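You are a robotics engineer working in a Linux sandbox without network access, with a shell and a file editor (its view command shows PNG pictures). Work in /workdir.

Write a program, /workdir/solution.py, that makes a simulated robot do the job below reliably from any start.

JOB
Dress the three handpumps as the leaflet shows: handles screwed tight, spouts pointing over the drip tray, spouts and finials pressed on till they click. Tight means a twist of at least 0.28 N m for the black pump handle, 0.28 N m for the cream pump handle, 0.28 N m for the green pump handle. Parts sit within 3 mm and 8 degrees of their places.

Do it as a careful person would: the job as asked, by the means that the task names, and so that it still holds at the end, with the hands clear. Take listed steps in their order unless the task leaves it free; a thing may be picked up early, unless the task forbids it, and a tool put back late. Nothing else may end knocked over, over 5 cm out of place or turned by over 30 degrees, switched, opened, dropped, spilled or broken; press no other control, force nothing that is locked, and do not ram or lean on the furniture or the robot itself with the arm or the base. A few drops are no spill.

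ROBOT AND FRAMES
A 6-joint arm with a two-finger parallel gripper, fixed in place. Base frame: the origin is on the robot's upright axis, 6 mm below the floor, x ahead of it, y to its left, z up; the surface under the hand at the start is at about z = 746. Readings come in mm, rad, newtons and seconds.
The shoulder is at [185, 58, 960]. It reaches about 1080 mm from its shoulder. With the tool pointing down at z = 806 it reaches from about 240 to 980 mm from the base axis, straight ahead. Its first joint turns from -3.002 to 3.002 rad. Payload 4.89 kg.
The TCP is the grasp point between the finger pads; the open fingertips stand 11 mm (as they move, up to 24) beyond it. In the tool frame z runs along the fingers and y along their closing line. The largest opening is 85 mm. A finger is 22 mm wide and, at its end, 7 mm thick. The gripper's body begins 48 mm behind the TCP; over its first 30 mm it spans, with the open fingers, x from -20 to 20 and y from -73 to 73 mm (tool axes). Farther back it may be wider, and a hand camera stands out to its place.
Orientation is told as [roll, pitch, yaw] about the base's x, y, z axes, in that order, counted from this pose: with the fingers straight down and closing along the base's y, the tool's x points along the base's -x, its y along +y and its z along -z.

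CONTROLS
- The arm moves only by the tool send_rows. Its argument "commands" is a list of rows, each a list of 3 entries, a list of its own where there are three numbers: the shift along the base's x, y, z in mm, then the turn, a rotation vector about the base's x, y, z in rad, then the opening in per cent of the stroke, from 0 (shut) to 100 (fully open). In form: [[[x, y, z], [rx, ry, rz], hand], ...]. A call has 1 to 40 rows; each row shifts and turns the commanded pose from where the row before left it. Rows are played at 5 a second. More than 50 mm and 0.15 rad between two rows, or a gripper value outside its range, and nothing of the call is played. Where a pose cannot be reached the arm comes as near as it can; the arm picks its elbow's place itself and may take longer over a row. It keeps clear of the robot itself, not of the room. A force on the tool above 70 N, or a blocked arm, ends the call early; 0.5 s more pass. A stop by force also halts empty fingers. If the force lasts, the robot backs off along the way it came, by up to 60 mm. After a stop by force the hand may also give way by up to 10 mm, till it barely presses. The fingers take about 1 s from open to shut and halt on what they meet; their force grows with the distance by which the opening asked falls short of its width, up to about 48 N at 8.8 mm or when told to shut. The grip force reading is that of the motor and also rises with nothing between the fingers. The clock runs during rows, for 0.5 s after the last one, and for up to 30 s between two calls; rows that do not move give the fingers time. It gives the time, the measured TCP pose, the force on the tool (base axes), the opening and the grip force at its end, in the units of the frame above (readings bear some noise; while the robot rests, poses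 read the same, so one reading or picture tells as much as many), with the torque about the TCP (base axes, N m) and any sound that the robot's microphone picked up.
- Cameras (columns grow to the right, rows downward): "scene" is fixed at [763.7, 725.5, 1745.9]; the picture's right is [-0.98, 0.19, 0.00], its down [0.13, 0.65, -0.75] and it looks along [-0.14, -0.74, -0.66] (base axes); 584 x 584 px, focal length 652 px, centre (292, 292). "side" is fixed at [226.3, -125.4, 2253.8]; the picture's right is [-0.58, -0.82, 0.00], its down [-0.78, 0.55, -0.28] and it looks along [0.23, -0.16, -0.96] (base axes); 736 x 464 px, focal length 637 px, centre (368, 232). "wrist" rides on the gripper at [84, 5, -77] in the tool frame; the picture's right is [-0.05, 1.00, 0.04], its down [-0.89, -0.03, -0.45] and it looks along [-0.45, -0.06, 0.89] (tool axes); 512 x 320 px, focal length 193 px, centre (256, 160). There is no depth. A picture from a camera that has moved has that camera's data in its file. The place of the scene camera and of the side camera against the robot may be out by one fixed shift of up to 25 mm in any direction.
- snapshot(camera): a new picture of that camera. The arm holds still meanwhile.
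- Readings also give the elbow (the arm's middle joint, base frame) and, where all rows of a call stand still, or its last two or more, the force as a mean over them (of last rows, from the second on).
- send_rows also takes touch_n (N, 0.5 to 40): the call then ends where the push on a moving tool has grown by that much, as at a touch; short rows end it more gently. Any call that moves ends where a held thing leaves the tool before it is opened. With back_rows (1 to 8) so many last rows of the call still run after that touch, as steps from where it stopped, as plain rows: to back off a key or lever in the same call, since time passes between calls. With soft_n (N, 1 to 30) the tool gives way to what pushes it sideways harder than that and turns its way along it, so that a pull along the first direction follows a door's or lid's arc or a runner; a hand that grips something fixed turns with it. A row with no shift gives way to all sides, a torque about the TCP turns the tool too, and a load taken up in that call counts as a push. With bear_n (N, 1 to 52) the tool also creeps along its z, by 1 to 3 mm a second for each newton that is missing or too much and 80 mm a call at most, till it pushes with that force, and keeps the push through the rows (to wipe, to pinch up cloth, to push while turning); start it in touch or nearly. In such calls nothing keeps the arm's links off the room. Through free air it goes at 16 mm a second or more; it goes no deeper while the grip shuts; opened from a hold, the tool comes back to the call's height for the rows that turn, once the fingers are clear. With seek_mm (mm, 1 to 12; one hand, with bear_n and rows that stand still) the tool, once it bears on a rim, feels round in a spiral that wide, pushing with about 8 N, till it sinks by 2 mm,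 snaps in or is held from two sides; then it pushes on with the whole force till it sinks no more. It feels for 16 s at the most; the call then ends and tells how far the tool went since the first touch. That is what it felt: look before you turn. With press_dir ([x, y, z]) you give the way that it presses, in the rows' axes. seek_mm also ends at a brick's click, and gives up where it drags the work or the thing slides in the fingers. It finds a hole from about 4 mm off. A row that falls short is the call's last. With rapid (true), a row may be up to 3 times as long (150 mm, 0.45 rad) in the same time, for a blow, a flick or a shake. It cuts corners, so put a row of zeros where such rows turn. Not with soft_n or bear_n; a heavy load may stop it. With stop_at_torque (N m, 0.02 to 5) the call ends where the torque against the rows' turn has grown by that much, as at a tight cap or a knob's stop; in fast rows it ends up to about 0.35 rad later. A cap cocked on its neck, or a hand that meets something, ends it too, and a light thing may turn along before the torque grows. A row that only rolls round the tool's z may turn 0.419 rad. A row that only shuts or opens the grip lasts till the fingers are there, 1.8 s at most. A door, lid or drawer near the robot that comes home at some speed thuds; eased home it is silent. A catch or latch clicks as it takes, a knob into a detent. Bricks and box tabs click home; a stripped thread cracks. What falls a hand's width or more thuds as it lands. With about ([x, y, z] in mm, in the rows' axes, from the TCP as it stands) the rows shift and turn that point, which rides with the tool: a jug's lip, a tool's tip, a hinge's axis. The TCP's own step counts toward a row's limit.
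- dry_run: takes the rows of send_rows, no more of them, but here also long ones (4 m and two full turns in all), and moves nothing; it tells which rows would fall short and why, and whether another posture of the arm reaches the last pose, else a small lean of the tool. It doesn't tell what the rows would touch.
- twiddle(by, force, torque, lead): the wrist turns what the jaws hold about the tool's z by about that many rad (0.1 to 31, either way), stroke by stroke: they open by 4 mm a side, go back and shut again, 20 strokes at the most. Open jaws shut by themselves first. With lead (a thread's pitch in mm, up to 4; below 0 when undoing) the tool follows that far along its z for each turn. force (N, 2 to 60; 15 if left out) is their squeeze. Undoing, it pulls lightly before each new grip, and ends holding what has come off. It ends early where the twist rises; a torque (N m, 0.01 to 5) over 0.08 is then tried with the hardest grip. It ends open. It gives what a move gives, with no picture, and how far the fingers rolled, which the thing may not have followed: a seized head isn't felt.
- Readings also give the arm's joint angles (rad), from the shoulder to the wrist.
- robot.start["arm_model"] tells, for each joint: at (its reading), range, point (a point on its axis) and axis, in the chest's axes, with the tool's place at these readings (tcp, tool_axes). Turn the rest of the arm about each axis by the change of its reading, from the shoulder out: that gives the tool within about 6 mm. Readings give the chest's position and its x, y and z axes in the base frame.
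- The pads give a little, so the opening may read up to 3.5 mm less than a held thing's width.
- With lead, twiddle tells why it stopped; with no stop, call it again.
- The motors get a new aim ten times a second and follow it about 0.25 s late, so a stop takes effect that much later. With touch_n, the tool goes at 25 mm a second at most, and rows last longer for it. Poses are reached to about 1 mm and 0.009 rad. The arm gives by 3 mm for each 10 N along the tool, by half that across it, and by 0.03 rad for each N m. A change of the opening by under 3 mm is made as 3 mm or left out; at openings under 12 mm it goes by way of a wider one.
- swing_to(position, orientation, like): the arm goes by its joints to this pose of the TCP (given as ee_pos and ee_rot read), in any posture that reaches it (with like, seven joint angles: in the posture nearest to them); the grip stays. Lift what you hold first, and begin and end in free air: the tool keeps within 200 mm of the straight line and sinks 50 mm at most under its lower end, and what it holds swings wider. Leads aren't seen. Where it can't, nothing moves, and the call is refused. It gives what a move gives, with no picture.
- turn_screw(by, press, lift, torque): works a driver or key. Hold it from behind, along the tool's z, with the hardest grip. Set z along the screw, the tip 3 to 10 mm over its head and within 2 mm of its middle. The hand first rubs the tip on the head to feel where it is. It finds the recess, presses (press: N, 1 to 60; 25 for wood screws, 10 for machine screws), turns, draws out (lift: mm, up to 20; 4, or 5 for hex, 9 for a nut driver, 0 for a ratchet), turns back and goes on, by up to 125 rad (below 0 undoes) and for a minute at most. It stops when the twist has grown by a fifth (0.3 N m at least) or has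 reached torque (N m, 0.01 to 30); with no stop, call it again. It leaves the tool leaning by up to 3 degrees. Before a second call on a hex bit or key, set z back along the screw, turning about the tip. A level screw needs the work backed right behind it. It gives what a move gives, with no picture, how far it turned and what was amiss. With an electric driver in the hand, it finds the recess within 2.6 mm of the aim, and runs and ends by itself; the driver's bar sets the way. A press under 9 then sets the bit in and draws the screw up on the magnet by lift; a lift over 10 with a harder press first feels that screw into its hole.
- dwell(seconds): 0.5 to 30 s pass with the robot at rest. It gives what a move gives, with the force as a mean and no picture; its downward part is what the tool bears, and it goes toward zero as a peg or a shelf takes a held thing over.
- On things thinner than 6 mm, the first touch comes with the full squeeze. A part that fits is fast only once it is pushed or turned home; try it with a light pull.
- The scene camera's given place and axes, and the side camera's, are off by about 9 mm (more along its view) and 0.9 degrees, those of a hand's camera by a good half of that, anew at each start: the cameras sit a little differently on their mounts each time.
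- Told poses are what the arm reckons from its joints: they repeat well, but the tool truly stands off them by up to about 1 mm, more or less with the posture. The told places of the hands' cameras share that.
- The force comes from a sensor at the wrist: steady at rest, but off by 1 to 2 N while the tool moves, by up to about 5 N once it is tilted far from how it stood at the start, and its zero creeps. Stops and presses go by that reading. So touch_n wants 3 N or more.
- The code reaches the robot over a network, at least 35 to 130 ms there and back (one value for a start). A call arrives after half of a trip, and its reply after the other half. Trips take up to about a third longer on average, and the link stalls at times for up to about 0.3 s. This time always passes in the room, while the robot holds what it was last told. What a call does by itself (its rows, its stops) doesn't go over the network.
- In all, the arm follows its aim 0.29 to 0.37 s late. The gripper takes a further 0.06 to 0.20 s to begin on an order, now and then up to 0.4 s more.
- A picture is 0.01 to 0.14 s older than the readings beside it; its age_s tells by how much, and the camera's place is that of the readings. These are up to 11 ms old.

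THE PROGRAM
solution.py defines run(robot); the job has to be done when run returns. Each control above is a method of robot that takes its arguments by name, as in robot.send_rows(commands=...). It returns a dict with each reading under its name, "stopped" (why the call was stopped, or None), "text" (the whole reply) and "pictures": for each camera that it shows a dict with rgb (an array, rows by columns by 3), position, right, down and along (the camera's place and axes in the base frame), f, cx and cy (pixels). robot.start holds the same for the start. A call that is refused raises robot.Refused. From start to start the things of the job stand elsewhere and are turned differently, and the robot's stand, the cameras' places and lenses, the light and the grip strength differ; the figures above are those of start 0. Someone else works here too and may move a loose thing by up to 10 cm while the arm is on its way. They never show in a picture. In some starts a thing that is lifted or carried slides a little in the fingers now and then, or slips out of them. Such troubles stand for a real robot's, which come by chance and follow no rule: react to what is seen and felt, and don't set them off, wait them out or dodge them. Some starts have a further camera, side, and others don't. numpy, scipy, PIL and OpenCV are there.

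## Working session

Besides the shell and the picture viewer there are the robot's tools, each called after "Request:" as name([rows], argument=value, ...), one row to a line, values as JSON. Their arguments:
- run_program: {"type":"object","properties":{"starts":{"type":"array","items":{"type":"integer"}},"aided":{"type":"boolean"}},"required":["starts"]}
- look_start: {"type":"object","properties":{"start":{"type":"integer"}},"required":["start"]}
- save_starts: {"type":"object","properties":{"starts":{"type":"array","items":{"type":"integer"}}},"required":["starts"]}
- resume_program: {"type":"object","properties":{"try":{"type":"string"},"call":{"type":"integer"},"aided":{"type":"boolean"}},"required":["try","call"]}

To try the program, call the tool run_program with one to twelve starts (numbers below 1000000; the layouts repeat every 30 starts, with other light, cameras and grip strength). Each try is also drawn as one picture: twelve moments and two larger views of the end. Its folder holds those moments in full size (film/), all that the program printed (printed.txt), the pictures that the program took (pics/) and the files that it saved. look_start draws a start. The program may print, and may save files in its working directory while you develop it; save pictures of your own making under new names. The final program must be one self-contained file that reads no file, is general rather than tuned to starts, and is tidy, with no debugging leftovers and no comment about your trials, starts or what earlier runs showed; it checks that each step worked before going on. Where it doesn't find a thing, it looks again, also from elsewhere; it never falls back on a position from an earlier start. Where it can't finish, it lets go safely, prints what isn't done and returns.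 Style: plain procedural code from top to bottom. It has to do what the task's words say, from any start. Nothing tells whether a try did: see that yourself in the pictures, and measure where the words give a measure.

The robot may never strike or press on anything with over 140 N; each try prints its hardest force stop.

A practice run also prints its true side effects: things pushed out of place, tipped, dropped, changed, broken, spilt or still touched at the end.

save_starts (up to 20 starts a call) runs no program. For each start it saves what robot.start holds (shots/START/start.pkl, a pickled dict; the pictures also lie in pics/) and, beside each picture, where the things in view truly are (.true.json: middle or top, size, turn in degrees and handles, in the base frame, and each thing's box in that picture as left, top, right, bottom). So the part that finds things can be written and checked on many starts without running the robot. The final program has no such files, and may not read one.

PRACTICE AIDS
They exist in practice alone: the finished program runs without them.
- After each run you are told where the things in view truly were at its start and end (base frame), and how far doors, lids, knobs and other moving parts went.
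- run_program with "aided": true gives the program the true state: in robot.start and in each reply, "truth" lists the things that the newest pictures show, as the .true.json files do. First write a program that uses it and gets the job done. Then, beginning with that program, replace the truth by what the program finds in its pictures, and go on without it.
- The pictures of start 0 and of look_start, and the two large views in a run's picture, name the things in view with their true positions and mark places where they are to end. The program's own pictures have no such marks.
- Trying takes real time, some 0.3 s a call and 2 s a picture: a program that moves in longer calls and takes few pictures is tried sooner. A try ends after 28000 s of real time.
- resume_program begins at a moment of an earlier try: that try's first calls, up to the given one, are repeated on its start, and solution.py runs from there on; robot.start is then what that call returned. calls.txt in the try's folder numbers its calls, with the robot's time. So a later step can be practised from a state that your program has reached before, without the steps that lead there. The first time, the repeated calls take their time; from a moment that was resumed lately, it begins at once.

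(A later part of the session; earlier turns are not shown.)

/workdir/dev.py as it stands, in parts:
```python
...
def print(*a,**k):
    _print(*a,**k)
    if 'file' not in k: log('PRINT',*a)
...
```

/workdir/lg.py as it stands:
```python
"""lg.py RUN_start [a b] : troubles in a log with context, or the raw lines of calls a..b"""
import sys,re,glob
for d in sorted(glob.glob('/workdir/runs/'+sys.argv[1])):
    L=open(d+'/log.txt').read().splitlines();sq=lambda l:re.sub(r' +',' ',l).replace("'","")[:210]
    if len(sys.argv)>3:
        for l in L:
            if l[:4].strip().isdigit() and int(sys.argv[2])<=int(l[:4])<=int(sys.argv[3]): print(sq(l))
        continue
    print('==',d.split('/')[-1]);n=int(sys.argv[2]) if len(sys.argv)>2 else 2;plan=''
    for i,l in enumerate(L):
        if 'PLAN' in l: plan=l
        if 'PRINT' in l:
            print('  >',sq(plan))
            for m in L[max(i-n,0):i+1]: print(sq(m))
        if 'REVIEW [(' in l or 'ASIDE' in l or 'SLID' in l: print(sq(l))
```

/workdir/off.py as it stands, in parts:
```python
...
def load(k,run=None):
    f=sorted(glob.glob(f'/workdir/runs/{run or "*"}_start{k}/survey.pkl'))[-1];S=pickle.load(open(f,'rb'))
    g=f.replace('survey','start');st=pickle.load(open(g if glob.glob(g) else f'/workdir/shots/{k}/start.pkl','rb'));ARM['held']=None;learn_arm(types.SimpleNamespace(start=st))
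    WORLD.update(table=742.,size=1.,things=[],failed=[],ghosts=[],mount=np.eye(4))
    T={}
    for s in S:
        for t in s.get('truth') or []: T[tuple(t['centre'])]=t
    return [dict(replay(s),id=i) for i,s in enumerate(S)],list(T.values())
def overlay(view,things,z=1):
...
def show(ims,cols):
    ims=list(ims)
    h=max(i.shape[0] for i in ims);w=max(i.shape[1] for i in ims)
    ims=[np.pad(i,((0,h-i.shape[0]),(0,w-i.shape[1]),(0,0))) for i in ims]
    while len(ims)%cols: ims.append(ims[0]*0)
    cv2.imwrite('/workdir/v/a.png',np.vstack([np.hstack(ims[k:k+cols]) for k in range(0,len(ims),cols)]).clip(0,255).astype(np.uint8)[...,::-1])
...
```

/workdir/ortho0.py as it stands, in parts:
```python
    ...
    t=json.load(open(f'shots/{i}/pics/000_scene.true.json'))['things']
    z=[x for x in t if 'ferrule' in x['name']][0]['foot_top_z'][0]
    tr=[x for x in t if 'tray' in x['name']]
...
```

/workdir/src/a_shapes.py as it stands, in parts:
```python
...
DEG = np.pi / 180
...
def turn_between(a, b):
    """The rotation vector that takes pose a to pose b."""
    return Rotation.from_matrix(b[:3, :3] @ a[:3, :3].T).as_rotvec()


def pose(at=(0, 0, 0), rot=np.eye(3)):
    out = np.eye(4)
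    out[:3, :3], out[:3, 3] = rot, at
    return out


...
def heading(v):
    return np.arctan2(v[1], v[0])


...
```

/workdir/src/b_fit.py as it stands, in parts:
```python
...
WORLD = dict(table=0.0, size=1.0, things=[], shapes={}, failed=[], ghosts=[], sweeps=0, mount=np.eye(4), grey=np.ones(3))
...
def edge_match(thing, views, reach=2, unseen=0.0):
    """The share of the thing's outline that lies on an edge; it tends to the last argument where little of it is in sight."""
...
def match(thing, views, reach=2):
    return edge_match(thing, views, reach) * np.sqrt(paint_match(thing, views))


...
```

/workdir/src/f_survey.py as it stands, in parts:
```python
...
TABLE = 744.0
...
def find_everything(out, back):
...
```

Request:
run_program(starts=[68,76,77,79,81,84,85,86], aided=true)

```text
start 68: the program ran to its end; ended at 1728 s after 705 calls; force stops 0; side effects: none; picture: runs/040_start68/film.png
truly, at the start (base frame, mm): drip tray middle [328.0, -439.0, 742.0], turned 137.0 degrees; drip grid middle [515.0, -286.0, 746.0], turned 41.0 degrees; pillar collar middle [700.0, 4.0, 739.0], turned -174.0 degrees; red pump clip middle [352.0, -286.0, 767.0], turned 19.0 degrees; handle ferrule middle [594.0, 0.0, 745.0], turned 15.0 degrees; pillar collar middle [900.0, -267.0, 739.0], turned 39.0 degrees; blue pump clip middle [461.0, -824.0, 767.0], turned 169.0 degrees; handle ferrule middle [691.0, -143.0, 745.0], turned 25.0 degrees; pillar collar middle [778.0, -174.0, 739.0], turned -138.0 degrees; yellow pump clip middle [441.0, -213.0, 767.0], turned 160.0 degrees; handle ferrule middle [808.0, -371.0, 745.0], turned 138.0 degrees; black pump handle middle [775.0, -121.0, 747.0], turned 54.0 degrees; brass finial middle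 [913.0, 121.0, 745.0], turned -58.0 degrees; swan neck spout middle [317.0, -540.0, 825.0], turned -141.0 degrees; cream pump handle middle [544.0, -109.0, 747.0], turned 92.0 degrees; brass finial middle [834.0, -319.0, 745.0], turned 54.0 degrees
truly, at the end (base frame, mm): drip tray middle [683.0, -387.0, 748.0], turned 48.0 degrees; drip grid middle [683.0, -387.0, 755.0], turned 48.0 degrees; pillar collar middle [669.0, -233.0, 768.0], turned 91.0 degrees; red pump clip middle [660.0, -226.0, 837.0], turned -132.0 degrees; handle ferrule middle [668.0, -233.0, 831.0], turned -132.0 degrees; pillar collar middle [598.0, -311.0, 768.0], turned 56.0 degrees; blue pump clip middle [591.0, -302.0, 837.0], turned -133.0 degrees; handle ferrule middle [529.0, -388.0, 831.0], turned 58.0 degrees; pillar collar middle [529.0, -388.0, 768.0], turned 10.0 degrees; yellow pump clip middle [521.0, -380.0, 837.0], turned -134.0 degrees; handle ferrule middle [598.0, -311.0, 831.0], turned -64.0 degrees; black pump handle middle [668.0, -233.0, 921.0], turned 83.0 degrees; brass finial middle [599.0, -310.0, 1004.0], turned 96.0 degrees; swan neck spout middle [727.0, -286.0, 841.0], turned -132.0 degrees; cream pump handle middle [599.0, -310.0, 921.0], turned 75.0 degrees; brass finial middle [668.0, -233.0, 1004.0], turned -154.0 degrees
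The three pumps are dressed.
plinth [ 597.9 -311.   732. ] yaw -132.1 s 0.947 real 1759

start 76: the program ran to its end; ended at 1625 s after 677 calls; force stops 0; side effects: none; picture: runs/040_start76/film.png
truly, at the start (base frame, mm): drip tray middle [383.0, -348.0, 758.0], turned -141.0 degrees; drip grid middle [360.0, -619.0, 762.0], turned -61.0 degrees; pillar collar middle [496.0, -167.0, 755.0], turned 103.0 degrees; red pump clip middle [113.0, -809.0, 783.0], turned 10.0 degrees; handle ferrule middle [761.0, 40.0, 761.0], turned -169.0 degrees; pillar collar middle [772.0, -369.0, 755.0], turned 130.0 degrees; blue pump clip middle [217.0, -376.0, 783.0], turned 131.0 degrees; handle ferrule middle [678.0, -31.0, 761.0], turned 130.0 degrees; pillar collar middle [1002.0, -131.0, 755.0], turned 101.0 degrees; yellow pump clip middle [56.0, -721.0, 783.0], turned -9.0 degrees; handle ferrule middle [574.0, -244.0, 761.0], turned -175.0 degrees; black pump handle middle [743.0, -324.0, 764.0], turned 136.0 degrees; brass finial middle [675.0, -244.0, 762.0], turned 44.0 degrees; swan neck spout middle [232.0, -605.0, 843.0], turned -148.0 degrees; cream pump handle middle [726.0, -34.0, 764.0], turned -5.0 degrees; brass finial middle [621.0, -526.0, 762.0], turned -67.0 degrees
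truly, at the end (base frame, mm): drip tray middle [581.0, -495.0, 764.0], turned 42.0 degrees; drip grid middle [581.0, -495.0, 772.0], turned 42.0 degrees; pillar collar middle [582.0, -337.0, 784.0], turned 39.0 degrees; red pump clip middle [574.0, -328.0, 856.0], turned -138.0 degrees; handle ferrule middle [582.0, -337.0, 849.0], turned -51.0 degrees; pillar collar middle [424.0, -480.0, 784.0], turned -7.0 degrees; blue pump clip middle [495.0, -399.0, 856.0], turned -138.0 degrees; handle ferrule middle [503.0, -408.0, 849.0], turned 64.0 degrees; pillar collar middle [503.0, -408.0, 784.0], turned 9.0 degrees; yellow pump clip middle [416.0, -470.0, 856.0], turned -138.0 degrees; handle ferrule middle [424.0, -480.0, 849.0], turned 20.0 degrees; black pump handle middle [582.0, -336.0, 942.0], turned 49.0 degrees; brass finial middle [503.0, -408.0, 1026.0], turned -93.0 degrees; swan neck spout middle [636.0, -397.0, 860.0], turned -138.0 degrees; cream pump handle middle [503.0, -408.0, 942.0], turned -63.0 degrees; brass finial middle [582.0, -336.0, 1026.0], turned 80.0 degrees
Trouble: the collar is not where it was.
The three pumps are dressed.
plinth [ 502.9 -408.   747.4] yaw -137.8 s 0.967 real 1698

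start 77: the program ran to its end; ended at 2050 s after 863 calls; force stops 0; side effects: none; picture: runs/040_start77/film.png
truly, at the start (base frame, mm): drip tray middle [265.0, -418.0, 749.0], turned -139.0 degrees; drip grid middle [246.0, -667.0, 753.0], turned -38.0 degrees; pillar collar middle [692.0, -476.0, 746.0], turned -45.0 degrees; red pump clip middle [52.0, -583.0, 775.0], turned -165.0 degrees; handle ferrule middle [903.0, -266.0, 752.0], turned 100.0 degrees; pillar collar middle [770.0, -87.0, 746.0], turned -30.0 degrees; blue pump clip middle [155.0, -972.0, 775.0], turned -103.0 degrees; handle ferrule middle [566.0, -360.0, 752.0], turned 16.0 degrees; pillar collar middle [751.0, -387.0, 746.0], turned 27.0 degrees; yellow pump clip middle [172.0, -726.0, 775.0], turned -132.0 degrees; handle ferrule middle [838.0, -396.0, 752.0], turned -27.0 degrees; black pump handle middle [666.0, -133.0, 768.0], turned -10.0 degrees; brass finial middle [537.0, -69.0, 753.0], turned 157.0 degrees; swan neck spout middle [66.0, -765.0, 837.0], turned -138.0 degrees; cream pump handle middle [607.0, -429.0, 763.0], turned 134.0 degrees; brass finial middle [442.0, -229.0, 753.0], turned -123.0 degrees
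truly, at the end (base frame, mm): drip tray middle [506.0, -582.0, 755.0], turned 50.0 degrees; drip grid middle [506.0, -583.0, 763.0], turned -130.0 degrees; pillar collar middle [413.0, -505.0, 776.0], turned 110.0 degrees; red pump clip middle [475.0, -413.0, 850.0], turned -129.0 degrees; handle ferrule middle [342.0, -589.0, 843.0], turned -17.0 degrees; pillar collar middle [484.0, -421.0, 776.0], turned 125.0 degrees; blue pump clip middle [405.0, -497.0, 850.0], turned -133.0 degrees; handle ferrule middle [484.0, -420.0, 843.0], turned 141.0 degrees; pillar collar middle [343.0, -588.0, 776.0], turned -3.0 degrees; yellow pump clip middle [334.0, -580.0, 850.0], turned -130.0 degrees; handle ferrule middle [413.0, -505.0, 843.0], turned -53.0 degrees; black pump handle middle [484.0, -421.0, 939.0], turned -9.0 degrees; brass finial middle [484.0, -421.0, 1026.0], turned -48.0 degrees; swan neck spout middle [549.0, -475.0, 854.0], turned -131.0 degrees; cream pump handle middle [414.0, -505.0, 939.0], turned 32.0 degrees; brass finial middle [414.0, -505.0, 1026.0], turned 33.0 degrees
Trouble: the tray slipped out of the fingers.
Trouble: the spout is not where it was.
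Trouble: the collar slipped out of the fingers.
Trouble: the cream handle slipped out of the fingers.
Trouble: the green handle slipped out of the fingers.
Trouble: the green handle slipped out of the fingers.
The three pumps are dressed.
plinth [ 412.8 -504.9  738.8] yaw -130.0 s 1.000 real 2002

start 79: the program ran to its end; ended at 1736 s after 747 calls; force stops 0; side effects: none; picture: runs/040_start79/film.png
truly, at the start (base frame, mm): drip tray middle [461.0, -328.0, 757.0], turned -144.0 degrees; drip grid middle [350.0, -592.0, 761.0], turned -43.0 degrees; pillar collar middle [456.0, -156.0, 754.0], turned -58.0 degrees; red pump clip middle [466.0, -812.0, 784.0], turned 62.0 degrees; handle ferrule middle [917.0, -350.0, 760.0], turned -108.0 degrees; pillar collar middle [603.0, -163.0, 754.0], turned -177.0 degrees; blue pump clip middle [214.0, -624.0, 784.0], turned -65.0 degrees; handle ferrule middle [674.0, -305.0, 760.0], turned -81.0 degrees; pillar collar middle [698.0, -525.0, 754.0], turned -23.0 degrees; yellow pump clip middle [147.0, -565.0, 784.0], turned 147.0 degrees; handle ferrule middle [511.0, -107.0, 760.0], turned -70.0 degrees; black pump handle middle [726.0, -357.0, 769.0], turned -169.0 degrees; brass finial middle [931.0, -297.0, 761.0], turned -130.0 degrees; swan neck spout middle [110.0, -709.0, 850.0], turned -134.0 degrees; cream pump handle middle [769.0, -402.0, 763.0], turned 11.0 degrees; brass finial middle [732.0, -171.0, 761.0], turned -10.0 degrees
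truly, at the end (base frame, mm): drip tray middle [607.0, -512.0, 768.0], turned 47.0 degrees; drip grid middle [605.0, -515.0, 776.0], turned 47.0 degrees; pillar collar middle [591.0, -344.0, 785.0], turned -56.0 degrees; red pump clip middle [581.0, -334.0, 864.0], turned -133.0 degrees; handle ferrule middle [432.0, -514.0, 856.0], turned 99.0 degrees; pillar collar middle [511.0, -429.0, 785.0], turned 50.0 degrees; blue pump clip middle [502.0, -420.0, 863.0], turned -133.0 degrees; handle ferrule middle [590.0, -343.0, 856.0], turned -170.0 degrees; pillar collar middle [432.0, -514.0, 785.0], turned -6.0 degrees; yellow pump clip middle [424.0, -505.0, 864.0], turned -133.0 degrees; handle ferrule middle [512.0, -428.0, 856.0], turned -37.0 degrees; black pump handle middle [590.0, -343.0, 958.0], turned 92.0 degrees; brass finial middle [433.0, -513.0, 1050.0], turned 22.0 degrees; swan neck spout middle [656.0, -404.0, 868.0], turned -133.0 degrees; cream pump handle middle [511.0, -428.0, 958.0], turned -176.0 degrees; brass finial middle [511.0, -428.0, 1050.0], turned 142.0 degrees
Trouble: the tray is not where it was.
The three pumps are dressed.
plinth [ 511.8 -427.8  745.5] yaw -132.7 s 1.056 real 1802

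start 81: the program ran to its end; ended at 1512 s after 500 calls; force stops 0; side effects: none; picture: runs/040_start81/film.png
truly, at the start (base frame, mm): drip tray middle [375.0, -245.0, 746.0], turned 57.0 degrees; drip grid middle [417.0, -522.0, 750.0], turned -39.0 degrees; pillar collar middle [583.0, -159.0, 743.0], turned -148.0 degrees; red pump clip middle [419.0, -622.0, 773.0], turned 22.0 degrees; handle ferrule middle [818.0, -334.0, 749.0], turned 76.0 degrees; pillar collar middle [541.0, -64.0, 743.0], turned 32.0 degrees; blue pump clip middle [219.0, -401.0, 773.0], turned -33.0 degrees; handle ferrule middle [612.0, 86.0, 749.0], turned -10.0 degrees; pillar collar middle [814.0, -187.0, 743.0], turned 75.0 degrees; yellow pump clip middle [287.0, -768.0, 773.0], turned -92.0 degrees; handle ferrule middle [588.0, -7.0, 749.0], turned -80.0 degrees; black pump handle middle [944.0, -39.0, 761.0], turned -66.0 degrees; brass finial middle [635.0, -98.0, 750.0], turned -12.0 degrees; swan neck spout middle [198.0, -593.0, 839.0], turned -126.0 degrees; cream pump handle middle [874.0, 37.0, 759.0], turned 133.0 degrees; brass finial middle [802.0, 115.0, 750.0], turned -100.0 degrees
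truly, at the end (base frame, mm): drip tray middle [375.0, -245.0, 746.0], turned 57.0 degrees; drip grid middle [417.0, -522.0, 750.0], turned -39.0 degrees; pillar collar middle [583.0, -159.0, 743.0], turned -148.0 degrees; red pump clip middle [419.0, -622.0, 773.0], turned 22.0 degrees; handle ferrule middle [818.0, -334.0, 749.0], turned 76.0 degrees; pillar collar middle [541.0, -64.0, 743.0], turned 32.0 degrees; blue pump clip middle [219.0, -401.0, 773.0], turned -33.0 degrees; handle ferrule middle [612.0, 86.0, 749.0], turned -10.0 degrees; pillar collar middle [814.0, -187.0, 743.0], turned 75.0 degrees; yellow pump clip middle [287.0, -768.0, 773.0], turned -92.0 degrees; handle ferrule middle [588.0, -7.0, 749.0], turned -80.0 degrees; black pump handle middle [944.0, -39.0, 761.0], turned -66.0 degrees; brass finial middle [635.0, -98.0, 750.0], turned -12.0 degrees; swan neck spout middle [198.0, -593.0, 839.0], turned -126.0 degrees; cream pump handle middle [874.0, 37.0, 759.0], turned 133.0 degrees; brass finial middle [802.0, 115.0, 750.0], turned -100.0 degrees
Trouble: the fingers did not close on the tray.
Trouble: the fingers did not close on the tray.
Trouble: the tray is not where it was.
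Trouble: the grid is not where it was.
Trouble: no such part lies where the hand can take it.
Trouble: no such part lies where the hand can take it.
Trouble: no such part lies where the hand can take it.
Trouble: no such part lies where the hand can take it.
Trouble: no such part lies where the hand can take it.
Trouble: no such part lies where the hand can take it.
Trouble: no such part lies where the hand can take it.
Trouble: no such part lies where the hand can take it.
Trouble: the grid is not where it was.
Trouble: no such part lies where the hand can take it.
Not done: tray, grid, spout, spout, spout, collar, collar, collar, red clip, blue clip, yellow clip, ferrule, ferrule, ferrule, black handle, cream handle, green handle, finial, finial, finial.
plinth [ 554.1 -320.9  747.3] yaw -131.2 s 1.060 real 1794

start 84: the program ran to its end; ended at 1586 s after 671 calls; force stops 0; side effects: none; picture: runs/040_start84/film.png
truly, at the start (base frame, mm): drip tray middle [423.0, -172.0, 758.0], turned 78.0 degrees; drip grid middle [620.0, -370.0, 762.0], turned -17.0 degrees; pillar collar middle [379.0, 225.0, 755.0], turned -7.0 degrees; red pump clip middle [619.0, -447.0, 785.0], turned 13.0 degrees; handle ferrule middle [826.0, 171.0, 761.0], turned -43.0 degrees; pillar collar middle [423.0, 340.0, 755.0], turned 123.0 degrees; blue pump clip middle [593.0, -668.0, 785.0], turned -124.0 degrees; handle ferrule middle [441.0, 69.0, 761.0], turned 116.0 degrees; pillar collar middle [706.0, 192.0, 755.0], turned 3.0 degrees; yellow pump clip middle [797.0, -280.0, 785.0], turned 126.0 degrees; handle ferrule middle [577.0, 114.0, 761.0], turned -148.0 degrees; black pump handle middle [757.0, 305.0, 777.0], turned -155.0 degrees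; brass finial middle [513.0, 88.0, 761.0], turned 8.0 degrees; swan neck spout middle [559.0, -540.0, 849.0], turned -76.0 degrees; cream pump handle middle [474.0, 390.0, 763.0], turned 75.0 degrees; brass finial middle [642.0, 125.0, 761.0], turned 101.0 degrees
truly, at the end (base frame, mm): drip tray middle [726.0, -107.0, 764.0], turned 91.0 degrees; drip grid middle [725.0, -106.0, 772.0], turned 90.0 degrees; pillar collar middle [602.0, -108.0, 786.0], turned -52.0 degrees; red pump clip middle [587.0, 5.0, 862.0], turned -90.0 degrees; handle ferrule middle [604.0, -222.0, 855.0], turned -71.0 degrees; pillar collar middle [603.0, -223.0, 786.0], turned 169.0 degrees; blue pump clip middle [589.0, -109.0, 862.0], turned -88.0 degrees; handle ferrule middle [600.0, 6.0, 855.0], turned 12.0 degrees; pillar collar middle [599.0, 5.0, 786.0], turned 93.0 degrees; yellow pump clip middle [591.0, -222.0, 862.0], turned -89.0 degrees; handle ferrule middle [601.0, -108.0, 855.0], turned -103.0 degrees; black pump handle middle [600.0, 5.0, 954.0], turned -71.0 degrees; brass finial middle [601.0, -108.0, 1044.0], turned -155.0 degrees; swan neck spout middle [687.0, 6.0, 866.0], turned -89.0 degrees; cream pump handle middle [601.0, -108.0, 954.0], turned -146.0 degrees; brass finial middle [603.0, -222.0, 1044.0], turned -56.0 degrees
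The three pumps are dressed.
plinth [ 600.8 -108.1  746.7] yaw -89.1 s 1.032 real 1576

start 85: the program ran to its end; ended at 2230 s after 970 calls; force stops 0; side effects: none; picture: runs/040_start85/film.png
truly, at the start (base frame, mm): drip tray middle [361.0, -677.0, 752.0], turned -42.0 degrees; drip grid middle [463.0, -396.0, 756.0], turned -129.0 degrees; pillar collar middle [629.0, -253.0, 749.0], turned -137.0 degrees; red pump clip middle [439.0, -872.0, 778.0], turned 72.0 degrees; handle ferrule middle [557.0, -123.0, 755.0], turned 57.0 degrees; pillar collar middle [406.0, -310.0, 749.0], turned -54.0 degrees; blue pump clip middle [349.0, -397.0, 778.0], turned 30.0 degrees; handle ferrule middle [754.0, -394.0, 755.0], turned -43.0 degrees; pillar collar middle [885.0, -352.0, 749.0], turned 13.0 degrees; yellow pump clip middle [188.0, -847.0, 778.0], turned 24.0 degrees; handle ferrule middle [669.0, -63.0, 755.0], turned -78.0 degrees; black pump handle middle [657.0, -213.0, 758.0], turned -121.0 degrees; brass finial middle [814.0, -28.0, 756.0], turned 56.0 degrees; swan neck spout middle [175.0, -656.0, 839.0], turned -135.0 degrees; cream pump handle middle [864.0, -468.0, 758.0], turned -140.0 degrees; brass finial middle [814.0, -312.0, 756.0], turned -65.0 degrees
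truly, at the end (base frame, mm): drip tray middle [626.0, -565.0, 758.0], turned 45.0 degrees; drip grid middle [626.0, -565.0, 766.0], turned -135.0 degrees; pillar collar middle [542.0, -480.0, 779.0], turned 87.0 degrees; red pump clip middle [610.0, -396.0, 851.0], turned -135.0 degrees; handle ferrule middle [619.0, -405.0, 844.0], turned 148.0 degrees; pillar collar middle [619.0, -404.0, 779.0], turned -84.0 degrees; blue pump clip middle [534.0, -471.0, 851.0], turned -136.0 degrees; handle ferrule middle [754.0, -394.0, 755.0], turned -43.0 degrees; pillar collar middle [466.0, -557.0, 779.0], turned 27.0 degrees; yellow pump clip middle [457.0, -548.0, 851.0], turned -135.0 degrees; handle ferrule middle [543.0, -481.0, 844.0], turned -93.0 degrees; black pump handle middle [657.0, -213.0, 758.0], turned -121.0 degrees; brass finial middle [814.0, -28.0, 756.0], turned 56.0 degrees; swan neck spout middle [676.0, -464.0, 855.0], turned -137.0 degrees; cream pump handle middle [796.0, -100.0, 758.0], turned -120.0 degrees; brass finial middle [814.0, -312.0, 756.0], turned -65.0 degrees
Trouble: the spout is not where it was.
Trouble: the blue clip is not where it was.
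Trouble: no such part lies where the hand can take it.
Trouble: no such part lies where the hand can take it.
Trouble: no such part lies where the hand can take it.
Trouble: no such part lies where the hand can take it.
Trouble: no such part lies where the hand can take it.
Trouble: no such part lies where the hand can take it.
Trouble: no such part lies where the hand can take it.
Trouble: no such part lies where the hand can take it.
Trouble: no such part lies where the hand can take it.
Trouble: no such part lies where the hand can take it.
Trouble: no such part lies where the hand can take it.
Trouble: no such part lies where the hand can take it.
Trouble: no such part lies where the hand can take it.
Trouble: no such part lies where the hand can take it.
Not done: ferrule, black handle, cream handle, green handle, finial, finial, finial.
plinth [ 542.1 -480.1  741. ] yaw -135.2 s 0.980 real 1969

start 86: the program ran to its end; ended at 2400 s after 1002 calls; force stops 0; side effects: none; picture: runs/040_start86/film.png
truly, at the start (base frame, mm): drip tray middle [386.0, -320.0, 742.0], turned -103.0 degrees; drip grid middle [428.0, -599.0, 746.0], turned -25.0 degrees; pillar collar middle [512.0, -146.0, 739.0], turned -35.0 degrees; red pump clip middle [76.0, -610.0, 768.0], turned -26.0 degrees; handle ferrule middle [762.0, -413.0, 745.0], turned -18.0 degrees; pillar collar middle [683.0, -198.0, 739.0], turned -129.0 degrees; blue pump clip middle [189.0, -439.0, 768.0], turned 143.0 degrees; handle ferrule middle [827.0, -326.0, 745.0], turned 138.0 degrees; pillar collar middle [896.0, -24.0, 739.0], turned 103.0 degrees; yellow pump clip middle [307.0, -911.0, 768.0], turned -76.0 degrees; handle ferrule middle [979.0, -65.0, 745.0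], turned 52.0 degrees; black pump handle middle [562.0, -213.0, 747.0], turned -88.0 degrees; brass finial middle [815.0, -205.0, 745.0], turned 175.0 degrees; swan neck spout middle [263.0, -607.0, 830.0], turned -143.0 degrees; cream pump handle middle [671.0, -191.0, 762.0], turned 23.0 degrees; brass finial middle [504.0, -69.0, 745.0], turned -137.0 degrees
truly, at the end (base frame, mm): drip tray middle [611.0, -470.0, 748.0], turned 51.0 degrees; drip grid middle [612.0, -469.0, 756.0], turned -130.0 degrees; pillar collar middle [588.0, -308.0, 769.0], turned -165.0 degrees; red pump clip middle [578.0, -300.0, 842.0], turned -129.0 degrees; handle ferrule middle [518.0, -392.0, 835.0], turned -87.0 degrees; pillar collar middle [447.0, -478.0, 769.0], turned 27.0 degrees; blue pump clip middle [508.0, -385.0, 842.0], turned -130.0 degrees; handle ferrule middle [587.0, -308.0, 835.0], turned 128.0 degrees; pillar collar middle [517.0, -393.0, 769.0], turned -9.0 degrees; yellow pump clip middle [438.0, -470.0, 842.0], turned -129.0 degrees; handle ferrule middle [979.0, -65.0, 745.0], turned 52.0 degrees; black pump handle middle [562.0, -213.0, 747.0], turned -88.0 degrees; brass finial middle [821.0, -185.0, 745.0], turned 177.0 degrees; swan neck spout middle [652.0, -361.0, 846.0], turned -129.0 degrees; cream pump handle middle [406.0, -340.0, 747.0], turned 165.0 degrees; brass finial middle [504.0, -69.0, 745.0], turned -137.0 degrees
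Trouble: the green handle is not where it was put.
Trouble: the collar slipped out of the fingers.
Trouble: no such part lies where the hand can take it.
Trouble: no such part lies where the hand can take it.
Trouble: no such part lies where the hand can take it.
Trouble: no such part lies where the hand can take it.
Trouble: no such part lies where the hand can take it.
Trouble: no such part lies where the hand can take it.
Trouble: no such part lies where the hand can take it.
Trouble: no such part lies where the hand can take it.
Trouble: no such part lies where the hand can take it.
Trouble: no such part lies where the hand can take it.
Trouble: no such part lies where the hand can take it.
Trouble: no such part lies where the hand can take it.
Trouble: no such part lies where the hand can take it.
Trouble: no such part lies where the hand can take it.
Not done: ferrule, black handle, cream handle, green handle, finial, finial, finial.
plinth [ 517.  -392.6  731.2] yaw -129.4 s 0.999 real 2102
```

```bash
cd /workdir; awk '/FILL tray/,/FILL spout/' runs/040_start79/log.txt | cut -c1-200 | sed -n 1,75p
```

```text
  35  104.1 FILL tray (0, 121.1, 6)
  35  104.1 PLAN ferrule ASIDE c10 0/0 hold (0, 0, 14) open 36/43 r 686 cpu 47
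  36  141.9     . (31, array([ 86.2, 105.1, -88.6]))  p [674.2, -304.6, 858.3] F [0.7, -0.1, -0.9] T [0.02, 0.08, -0.01] w 36.3    
  37  141.9 check ferrule moved(tool) [0.1 0.2 0. ] [-0. -0.  0.] edge 0.83 paint 0.82 TRUE-est(tool) [-0.7 -0.4  0.5] tilt 0/0 yaw -81
  38  146.5     . (19, array([  0.6,  -0.3, -80.2])) {'touch_n': 6} p [674.9, -305.1, 778.3] F [0.8, 0.3, -0.5] T [-0.02, 0.1, 0.0] w 36.3    
  39  146.5 check ferrule moved(tool) [-0.   0.1  0. ] [-0. -0. -0.] edge 0.77 paint 0.86 TRUE-est(tool) [-0.7 -0.4  0.5] tilt 0/0 yaw -81
  40  147.7     . (2, array([-0.1,  0.1, -0.1])) {'touch_n': 6} p [674.9, -305.1, 778.4] F [0.8, 0.2, -0.4] T [-0.01, 0.09, 0.0] w 36.3    
  41  148.7     . twiddle {'seconds': 0.5} p [674.9, -305.1, 778.4] F [0.9, 0.2, -0.5] T [-0.01, 0.12, 0.0] w 36.3    
  42  150.4     . (2, array([0., 0., 0.]))  p [674.9, -305.1, 778.4] F [1.0, 0.2, -0.5] T [-0.04, 0.11, 0.0] w 25.3    
  43  152.6     . (8, array([ 0.,  0., 30.]))  p [674.9, -304.7, 808.0] F [0.0, -0.6, -2.0] T [0.1, -0.01, -0.02] w 25.3    
  44  153.9     . (3, array([ 0.,  0., 60.]))  p [675.1, -304.7, 868.0] F [0.8, 0.1, -2.0] T [0.0, 0.1, -0.02] w 25.3    
  45  162.7     . (40, array([120.1,  55.1,   0. ]))  p [795.3, -249.6, 868.0] F [0.7, 0.0, -1.8] T [0.0, 0.08, -0.01] w 25.3    
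  46  163.7     . (2, array([0., 0., 0.]))  p [795.3, -249.6, 868.0] F [0.5, -0.1, -1.9] T [0.01, 0.05, -0.01] w 25.3    
  47  163.7 inhand ferrule moved(tool) [0. 0. 0.] [0. 0. 0.] edge 0.82 paint 0.90 TRUE-est(tool) [-0.   0.5  0.1] tilt 0/0 yaw -82
  48  167.9     . (17, array([ -0.3,  -0.4, -77.6])) {'touch_n': 5} p [795.4, -249.6, 790.8] F [0.8, 0.1, -1.4] T [-0.03, 0.09, 0.0] w 25.3    
  49  170.1     . (18, array([  0.,   0., -40.])) {'touch_n': 4} p [795.3, -249.9, 778.4] F [1.2, 0.2, -0.3] T [-0.04, 0.1, 0.02] w 25.3 stopped in row 8: the force on the tool changed by as much as w
  50  171.5     . (2, array([0., 0., 0.]))  p [795.3, -249.9, 778.4] F [0.7, 0.2, 0.1] T [-0.03, 0.1, 0.02] w 43.6    
  51  173.4     . (6, array([ 0.,  0., 45.]))  p [795.1, -249.7, 822.9] F [0.9, -0.7, -0.3] T [0.13, 0.12, -0.01] w 43.6    
  52  173.4 stayed ferrule moved(tool) [0. 0. 0.] [0. 0. 0.] edge 0.81 paint 0.87 TRUE-est(tool) [0.  0.  0.5] tilt 0/0 yaw -82
  53  174.5     . (2, array([ 0. ,  0. , 34.2]))  p [794.8, -249.6, 857.8] F [0.8, -0.3, -0.4] T [0.05, 0.13, -0.02] w 43.6    
  54  183.6     . (37, array([-19. ,  -4.3, 135.7]))  p [776.9, -252.6, 993.7] F [0.5, 0.0, -0.6] T [0.02, 0.08, 0.0] w 85.1    
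  56  188.0     . (18, array([-8.1, 23.4, -2.2]))  p [769.2, -229.4, 991.4] F [0.8, -0.6, -0.6] T [0.07, 0.11, -0.02] w 85.1    
  58  192.3     . (18, array([13.6, -5.6,  1.9]))  p [782.6, -234.8, 992.7] F [0.3, 0.9, -0.3] T [-0.15, 0.05, -0.01] w 85.1    
  59  192.3 REVIEW []
  59  192.3 PLAN black handle ASIDE c10 19/24 hold (0, 0, 126) open 58/56 r 723 cpu 7
  60  203.8     . (13, array([ -69.6,  -75.8, -127.4]))  p [712.8, -310.9, 865.9] F [0.1, -0.1, -1.1] T [0.04, -0.01, 0.04] w 58.1    
  61  203.8 check black handle moved(tool) [-0.8  0.4 -0.6] [0.  0.6 0.1] edge 0.82 paint 0.84 TRUE-est(tool) [ 1.3  0.1 -0.4] tilt 94/94 yaw -1
  62  208.6     . (20, array([ -0.4,   0.9, -87.9])) {'touch_n': 6} p [713.5, -310.1, 777.7] F [0.6, 0.1, -0.2] T [-0.03, 0.07, 0.06] w 58.1    
  63  209.7     . (2, array([-1.1,  0.1,  0.3])) {'touch_n': 6} p [712.3, -310.2, 777.7] F [0.8, 0.1, -1.0] T [0.0, 0.07, 0.06] w 58.1    
  64  209.7 check black handle moved(tool) [-0.3  0.1 -0.2] [0.  0.2 0.1] edge 0.81 paint 0.70 TRUE-est(tool) [ 1.6  0.  -0.3] tilt 94/94 yaw -1
  65  210.9     . (2, array([0. , 0.4, 0.4])) {'touch_n': 6} p [712.0, -309.1, 777.6] F [0.8, -0.2, -0.7] T [0.03, 0.07, 0.07] w 58.1    
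  66  211.9     . (2, array([ 0.3, -0.7,  0.5])) {'touch_n': 6} p [712.3, -310.1, 778.7] F [0.5, -0.3, -0.5] T [0.04, 0.04, 0.06] w 58.1    
  67  213.0     . twiddle {'seconds': 0.5} p [712.3, -310.2, 778.6] F [0.2, -0.5, -0.6] T [0.07, 0.0, 0.06] w 58.1    
  68  214.7     . (2, array([0., 0., 0.]))  p [712.3, -310.2, 778.9] F [0.2, 0.0, -0.6] T [0.02, 0.03, 0.05] w 39.2    
  69  216.9     . (8, array([ 0.,  0., 30.]))  p [711.9, -310.1, 808.9] F [0.2, -0.2, -3.0] T [0.14, -0.01, 0.04] w 39.2    
  70  218.2     . (3, array([ 0. ,  0. , 59.5]))  p [712.2, -309.9, 867.8] F [0.4, -0.4, -2.7] T [0.16, 0.02, 0.06] w 39.2    
  71  226.9     . (40, array([-332.5, -361.1,    0.6]))  p [379.2, -671.2, 868.7] F [0.3, 0.0, -2.7] T [0.08, 0.08, 0.04] w 39.2    
  72  229.8     . (11, array([-65. , -30.8,   0. ]))  p [314.3, -701.8, 868.4] F [-0.3, 0.1, -2.8] T [0.11, -0.07, 0.02] w 39.2    
  73  229.8 inhand black handle moved(tool) [0. 0. 0.] [0. 0. 0.] edge 0.79 paint 0.75 TRUE-est(tool) [1.2 0.7 0.3] tilt 87/87 yaw 0
  74  234.2     . (17, array([  0.5,  -0.3, -77.2])) {'touch_n': 5} p [314.2, -702.0, 791.5] F [0.1, 0.3, -2.3] T [0.07, 0.01, 0.04] w 39.2    
  75  236.3     . (18, array([  0.,   0., -40.])) {'touch_n': 4} p [314.3, -701.8, 779.4] F [0.8, -0.2, -0.9] T [0.1, 0.09, 0.08] w 39.2 stopped in row 7: the force on the tool changed by as much as w
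  76  237.8     . (2, array([0., 0., 0.]))  p [314.3, -701.8, 779.5] F [0.8, 0.2, -0.6] T [0.02, 0.07, 0.09] w 56.8    
  77  239.6     . (6, array([ 0.,  0., 45.]))  p [314.3, -701.7, 824.7] F [0.6, 0.1, -0.7] T [0.03, 0.05, 0.05] w 56.8    
  78  239.6 stayed black handle moved(tool) [0. 0. 0.] [0. 0. 0.] edge 0.39 paint 0.71 TRUE-est(tool) [ 0.4  5.3 -1. ] tilt 87/87 yaw 0
  79  240.8     . (2, array([ 0. ,  0. , 41.5]))  p [314.4, -701.7, 865.9] F [0.6, -0.9, -1.1] T [0.19, 0.04, 0.08] w 56.8    
  80  245.8     . (19, array([ -4.5, -16.2, 129. ]))  p [309.7, -717.8, 994.6] F [0.1, 0.3, -0.7] T [-0.07, -0.01, 0.04] w 85.1    
  82  250.3     . (18, array([19.8,  7. , -1.6]))  p [329.5, -711.1, 993.2] F [0.6, -0.3, -0.2] T [0.02, 0.07, -0.01] w 85.1    
  84  254.7     . (18, array([-1. , -0.1,  1.7]))  p [328.2, -710.6, 995.1] F [0.6, -0.4, -0.5] T [0.09, 0.07, -0.02] w 85.1    
  85  254.7 REVIEW [('black handle', [326.0, -746.0, 764.0], 0.73)]
  85  254.7 PLAN tray seat c0 0/0 hold (0, -28, 14) open 20/18 r 547 cpu 1
  86  262.5     . (21, array([150.8, 358.9, -73.4]))  p [478.7, -352.7, 921.5] F [0.6, -0.2, -0.2] T [0.04, 0.07, -0.02] w 20.0    
  87  262.5 check tray moved(tool) [0.  0.5 0. ] [-0.   0.  -0.3] edge 0.69 paint 0.85 TRUE-est(tool) [ 0.7 -0.4 -0. ] tilt 0/0 yaw 180
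  88  269.5     . (31, array([   0.1,    1.5, -142.2])) {'touch_n': 6} p [479.1, -350.6, 778.6] F [0.2, -0.1, -0.8] T [0.0, 0.02, -0.02] w 20.0    
  89  270.6     . (2, array([-0.3, -0.6,  0.7])) {'touch_n': 6} p [479.1, -351.4, 778.6] F [0.3, 0.4, -0.6] T [-0.05, 0.02, -0.03] w 20.0    
  90  270.6 check tray moved(tool) [-0.  0. -0.] [ 0. -0. -0.] edge 0.05 paint 0.84 
  90  270.6 PRINT Trouble: the tray is not where it was.
  91  271.8     . (2, array([0., 0., 0.]))  p [479.1, -351.4, 778.6] F [0.4, 0.6, -0.5] T [-0.08, 0.04, -0.02] w 20.0    
  92  273.6     . (6, array([ 0.,  0., 45.]))  p [478.8, -350.9, 824.4] F [0.1, 0.2, -1.3] T [-0.01, -0.01, -0.01] w 20.0    
  93  275.1     . (4, array([ 0. ,  0. , 97.8]))  p [478.6, -350.6, 922.4] F [0.9, 0.7, 0.0] T [-0.09, 0.08, -0.01] w 20.0    
  94  282.2     . (28, array([-15.6,   8.9,  70.1]))  p [464.2, -342.9, 992.3] F [0.6, -0.3, -0.4] T [0.04, 0.07, 0.04] w 85.1    
  96  286.5     . (18, array([-20.1,  44.2,  -2.6]))  p [444.1, -298.7, 989.6] F [0.4, 0.3, -0.3] T [-0.03, 0.02, 0.01] w 85.1    
  98  290.9     . (18, array([ 15.1, -13.4,   2. ]))  p [460.0, -311.5, 991.9] F [0.2, 0.4, -0.5] T [-0.08, 0.01, -0.02] w 85.1    
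  99  290.9 REVIEW [('tray', [435.0, -266.0, 757.0], 0.55)]
  99  290.9 PLAN tray seat c0 0/0 hold (0, -28, 14) open 20/18 r 432 cpu 0
 100  296.5     . (12, array([ -42.5,   68.9, -132.5]))  p [417.2, -243.0, 859.0] F [0.3, 0.2, -0.8] T [-0.01, 0.01, 0.0] w 20.0    
 101  296.5 check tray moved(tool) [ 0.1  0.1 -0. ] [ 0. -0.  0.] edge 0.76 paint 0.92 TRUE-est(tool) [ 3.9 -0.4 -0. ] tilt 0/0 yaw -0
 102  300.9     . (18, array([  0.1,   0.4, -79.7])) {'touch_n': 6} p [417.1, -241.9, 778.8] F [0.7, 0.1, -0.2] T [0.0, 0.08, 0.0] w 20.0    
 103  302.0     . (2, array([ 0.2, -0.7,  0.5])) {'touch_n': 6} p [417.1, -243.2, 779.9] F [0.7, 0.1, -0.9] T [0.0, 0.1, 0.0] w 20.0    
 104  303.0     . (2, array([ 0.2,  0.6, -0.6])) {'touch_n': 6} p [417.1, -242.1, 778.7] F [0.2, -0.2, -0.3] T [0.03, 0.0, -0.01] w 20.0    
 105  303.0 check tray moved(tool) [-0.  0. -0.] [ 0.  0. -0.] edge 0.67 paint 0.82 TRUE-est(tool) [ 3.9 -0.5 -0. ] tilt 0/0 yaw -0
 106  304.2     . (2, array([0., 0., 0.])) {'touch_n': 6} p [417.1, -242.2, 778.8] F [0.4, 0.1, -0.2] T [0.0, 0.03, -0.02] w 20.0    
 107  305.3     . twiddle {'seconds': 0.5} p [417.1, -242.2, 778.8] F [0.2, -0.3, -0.1] T [0.04, -0.01, 0.0] w 20.0    
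 108  307.1     . (2, array([0., 0., 0.]))  p [417.2, -242.3, 778.9] F [-0.6, 0.4, 0.0] T [0.01, -0.09, 0.05] w 3.3    
 109  309.4     . (8, array([ 0.,  0., 30.]))  p [416.9, -242.7, 809.1] F [0.5, 0.0, -4.8] T [0.11, 0.13, 0.0] w 3.3    
 110  310.7     . (3, array([ 0. ,  0. , 60.2]))  p [417.3, -242.7, 869.7] F [0.7, 0.6, -4.9] T [0.01, 0.15, -0.02] w 3.3    
```

```bash
cd /workdir; python3 lg.py 040_start79 111 150 | cut -c1-190; grep -E "INSERTED (tray|grid)|WALLS tray|stayed (tray|grid)" runs/040_start79/log.txt
```

```text
 111 317.1 . (29, array([ 210.2, -292.3, -0.1])) p [627.6, -534.7, 868.9] F [1.1, 0.2, -4.2] T [-0.1, 0.04, 0.02] w 3.3 
 112 317.1 inhand tray moved(tool) [0. 0. 0.] [0. 0. 0.] edge 0.67 paint 0.83 TRUE-est(tool) [ 2.9 0.3 -0. ] tilt 1/0 yaw -1
 113 321.1 . (15, array([ -0.3, 0.2, -69.3])) {touch_n: 5} p [627.1, -534.3, 800.9] F [0.9, 0.0, -4.2] T [-0.1, 0.02, 0.0] w 3.3 
 114 322.2 . (2, array([ 0.2, -0.2, -1.3])) {touch_n: 6} p [628.2, -534.4, 799.8] F [0.4, 0.0, -4.4] T [-0.11, -0.04, 0.03] w 3.3 
 115 323.2 . (2, array([-0.9, -0.1, -0.2])) {touch_n: 6} p [627.0, -534.6, 799.3] F [1.1, -0.2, -4.4] T [-0.07, 0.05, 0.0] w 3.3 
 116 323.2 inhand tray moved(tool) [-0. -0. -0.] [-0. -0. 0.] edge 0.65 paint 0.86 TRUE-est(tool) [3. 0.9 0.4] tilt 1/0 yaw -0
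 117 324.6 . (2, array([0., 0., 0.])) {touch_n: 5} p [627.1, -534.6, 799.3] F [1.1, -0.3, -4.5] T [-0.05, 0.06, 0.01] w 3.3 
 118 326.5 . (11, array([ 0. , 0. , -23.1])) {touch_n: 4} p [626.7, -534.5, 790.9] F [0.2, -0.3, -4.0] T [0.18, -0.13, 0.03] w 3.3 stopped in row 6: the force on the tool changed by as much 
 119 343.9 . (5, array([0., 0., 0.])) {bear_n: 8, seek_mm: 3, press_dir: [0, 0, -1]} p [629.2, -531.7, 789.3] F [4.7, 0.4, 2.6] T [-0.14, -0.07, -1.14] w 3.5 
 120 345.0 . (7, array([ 0. , 0. , -13.5])) {touch_n: 4} p [629.1, -531.7, 789.3] F [1.4, -0.1, -3.0] T [-0.05, -0.04, -0.31] w 3.3 stopped in row 3: the force on the tool changed by as much
 121 352.1 . (5, array([0., 0., 0.])) {bear_n: 8, seek_mm: 5, press_dir: [0, 0, -1]} p [630.7, -531.5, 789.5] F [-0.7, 1.4, -2.9] T [-0.05, 0.03, -0.25] w 3.3 stopped in row 5: it sank and b
 122 353.1 . (7, array([ 0., 0., -14.])) {touch_n: 4} p [630.6, -531.5, 789.5] F [0.1, 1.2, -3.6] T [-0.14, 0.04, -0.22] w 3.3 stopped in row 3: the force on the tool changed by as much as w
 123 354.2 . (2, array([-3.3, -3. , 0.7])) {touch_n: 6} p [627.6, -534.4, 789.9] F [-0.6, 2.8, -3.4] T [-0.27, 0.37, -0.16] w 3.3 
 124 355.3 . (2, array([0., 0., 1.])) p [627.6, -534.5, 790.8] F [0.1, 1.0, -3.9] T [-0.18, 0.17, -0.16] w 3.3 
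 125 356.9 . (7, array([5.4, 5.9, 0. ])) {touch_n: 4} p [629.9, -531.6, 790.8] F [-0.6, 0.9, -3.9] T [-0.1, -0.03, -0.04] w 3.3 stopped in row 5: the force on the tool changed by as much as 
 126 357.9 . (2, array([-2.3, -2.8, 0.1])) p [627.9, -534.2, 791.3] F [-1.2, 2.9, -4.8] T [-0.08, 0.14, -0.2] w 3.3 
 127 359.2 . (7, array([-5.4, -5.9, 0. ])) {touch_n: 4} p [626.8, -535.7, 790.7] F [-0.4, 1.6, -4.6] T [-0.22, 0.05, -0.05] w 3.3 stopped in row 3: the force on the tool changed by as much a
 128 360.2 . (2, array([0.8, 1.3, 0.2])) p [627.8, -534.3, 791.4] F [-0.7, 1.4, -4.9] T [-0.09, -0.03, -0.21] w 3.3 
 128 360.2 WALLS tray [ 2.1 -0. ]
 129 361.3 . (2, array([ 0.8, 0.8, -0.1])) p [629.0, -532.9, 791.3] F [-2.2, 1.5, -4.9] T [-0.02, -0.06, -0.07] w 3.3 
 129 361.3 INSERTED tray [1.4 1.5 6.1] [-0.1 0.3 0.3]
 130 362.5 . (2, array([0., 0., 0.])) p [629.4, -533.1, 791.3] F [-0.5, 0.2, -0.2] T [-0.04, -0.1, 0.01] w 18.0 
 131 364.4 . (6, array([ 0., 0., 45.])) p [629.3, -533.2, 836.0] F [0.7, 0.4, -0.5] T [-0.08, 0.11, 0.0] w 18.0 
 132 364.4 stayed tray moved(tool) [0. 0. 0.] [0. 0. 0.] edge 0.75 paint 0.86 TRUE-est(tool) [ 5.5 0.9 -4.7] tilt 2/0 yaw -0
 132 364.4 FILL grid (0, 121.1, 10.3)
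 132 364.4 PLAN grid seat c1 0/0 hold (-55, 0, 23) open 31/29 r 605 cpu 0
 133 365.6 . (1, array([ 0. , 0. , 23.8])) p [629.1, -533.0, 859.6] F [0.5, 0.6, -0.6] T [-0.12, 0.05, 0.0] w 18.0 
 134 370.2 . (18, array([-320.4, -18.8, -0.1])) p [308.7, -552.2, 859.7] F [0.9, -0.1, -0.3] T [0.02, 0.09, -0.01] w 30.8 
 135 370.2 check grid moved(tool) [ 0.2 0.5 -0. ] [-0. 0. 0.1] edge 0.68 paint 0.97 TRUE-est(tool) [-0.2 -0.8 0.1] tilt 0/0 yaw 0
 136 374.4 . (17, array([ -0.2, -0.4, -70.9])) {touch_n: 6} p [308.7, -552.4, 789.4] F [0.4, -0.1, -0.4] T [0.0, 0.04, 0.01] w 30.8 
 137 374.4 check grid moved(tool) [-0.1 0.1 0. ] [-0. 0. -0.] edge 0.74 paint 0.87 TRUE-est(tool) [-0.1 -0.9 0.1] tilt 0/0 yaw 0
 138 375.6 . (2, array([-0.2, -0.3, -0.6])) {touch_n: 6} p [309.0, -553.5, 788.2] F [-0.1, 0.2, 0.0] T [-0.02, -0.03, 0.0] w 30.8 
 139 376.7 . (2, array([-0.5, 0.8, 0.6])) {touch_n: 6} p [307.8, -552.8, 789.5] F [0.2, 0.3, -0.6] T [-0.05, 0.01, 0.02] w 30.8 
 140 377.7 . (2, array([ 0.7, 0.1, -0.7])) {touch_n: 6} p [308.8, -552.4, 788.3] F [0.6, -0.4, -0.4] T [0.06, 0.04, 0.0] w 30.8 
 141 378.8 . twiddle {seconds: 0.5} p [308.8, -552.4, 788.3] F [0.8, 0.0, -0.3] T [-0.01, 0.09, 0.01] w 30.8 
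 142 380.4 . (2, array([0., 0., 0.])) p [308.8, -552.5, 788.4] F [0.7, 0.6, 1.6] T [0.06, 0.22, -0.01] w 14.3 
 143 382.7 . (8, array([ 0., 0., 30.])) p [308.9, -552.3, 818.8] F [0.7, 0.5, -1.1] T [-0.03, 0.13, -0.02] w 14.3 
 144 384.0 . (3, array([ 0. , 0. , 60.1])) p [308.5, -551.6, 878.6] F [0.4, -0.1, -1.7] T [0.07, 0.06, -0.01] w 14.3 
 145 388.4 . (19, array([257.1, -4.5, 0. ])) p [565.4, -557.1, 878.7] F [0.3, 0.2, -1.5] T [-0.07, 0.05, -0.02] w 14.3 
 146 388.4 inhand grid moved(tool) [0. 0. 0.] [0. 0. 0.] edge 0.81 paint 0.93 TRUE-est(tool) [ 0.4 -0.2 0.1] tilt 0/0 yaw 0
 147 391.9 . (13, array([ 0.5, 0.2, -55.5])) {touch_n: 5} p [565.9, -557.4, 823.7] F [0.2, 0.6, -0.7] T [-0.16, 0.06, 0.0] w 14.3 
 148 391.9 inhand grid moved(tool) [0. 0. 0.] [ 0. -0. 0.] edge 0.64 paint 0.93 TRUE-est(tool) [ 0.3 -0.4 0.4] tilt 0/0 yaw -0
 149 393.1 . (2, array([ 0. , 0.5, -0.5])) {touch_n: 5} p [565.6, -556.1, 822.9] F [0.1, 0.3, -1.2] T [-0.1, 0.04, 0.0] w 14.3 
 150 394.1 . (2, array([ 0.3, -0.8, 0.3])) {touch_n: 6} p [565.8, -557.4, 823.6] F [0.2, 0.0, -1.3] T [-0.04, 0.05, -0.01] w 14.3 
 128  360.2 WALLS tray [ 2.1 -0. ]
 129  361.3 INSERTED tray [1.4 1.5 6.1] [-0.1  0.3  0.3]
 132  364.4 stayed tray moved(tool) [0. 0. 0.] [0. 0. 0.] edge 0.75 paint 0.86 TRUE-est(tool) [ 5.5  0.9 -4.7] tilt 2/0 yaw -0
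 157  423.4 INSERTED grid [ 0.2 -0.2  2.3] [ 0.1  0.2 -0.2]
 160  426.7 stayed grid moved(tool) [0. 0. 0.] [0. 0. 0.] edge 0.52 paint 0.91 TRUE-est(tool) [ 0.1 -0.9 -4. ] tilt 2/0 yaw -0
```

```bash
cd /workdir; export OMP_NUM_THREADS=1 OPENBLAS_NUM_THREADS=1
cat > t31.py <<'EOF'
from off import *
k=sys.argv[1]
V,T=load(k);WORLD.update(table=TABLE);out,back=V[:7],V[7:12]
print(len(V),[(q['name'],q['foot_top_z'],q['size']) for q in T if 'tray' in q['name']])
_c=calibrate
def calibrate(th,views,reaches):
    print('before',th[0]['pose'][:3,3],heading(th[0]['pose'][:3,0])/DEG,WORLD['size'],WORLD['mount'][:3,3],match(th[0],views))
    _c(th,views,reaches);print('after ',th[0]['pose'][:3,3],heading(th[0]['pose'][:3,0])/DEG,WORLD['size'],WORLD['mount'][:3,3],turn_between(pose(),WORLD['mount'])*1000,match(th[0],views),[round(edge_match(th[0],[v]),2) for v in views])
P=find_everything(out,back)[0]
calibrate([P],V[:17],(6, 5, 4, 4, 3, 3, 2, 2, 1.5, 1.5))
show([overlay(v,[P],1.2) for v in V[12:17]+[V[3]]],3)
EOF
python3 t31.py 81
```

```text
17 [('drip tray', [734.0, 757.0], [317.0, 61.0, 23.0])]
before [ 554.09 -320.68  758.7 ] -131.11639763801224 1.0600385219722221 [-2.49  0.37  0.12] 0.4003730513800208
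after  [ 554.04 -320.94  747.22] -131.17281606743006 1.060340234204093 [-1.69 -3.73 10.17] [-8.26 -8.1  -2.93] 0.4351736056194879 [np.float64(0.55), np.float64(0.72), np.float64(0.66), np.float64(0.68), np.float64(0.76), np.float64(0.71), 0.0, np.float64(0.64), np.float64(0.61), np.float64(0.61), np.float64(0.67), np.float64(0.5), np.float64(0.7), np.float64(0.25), np.float64(0.12), np.float64(0.3), np.float64(0.62)]
```

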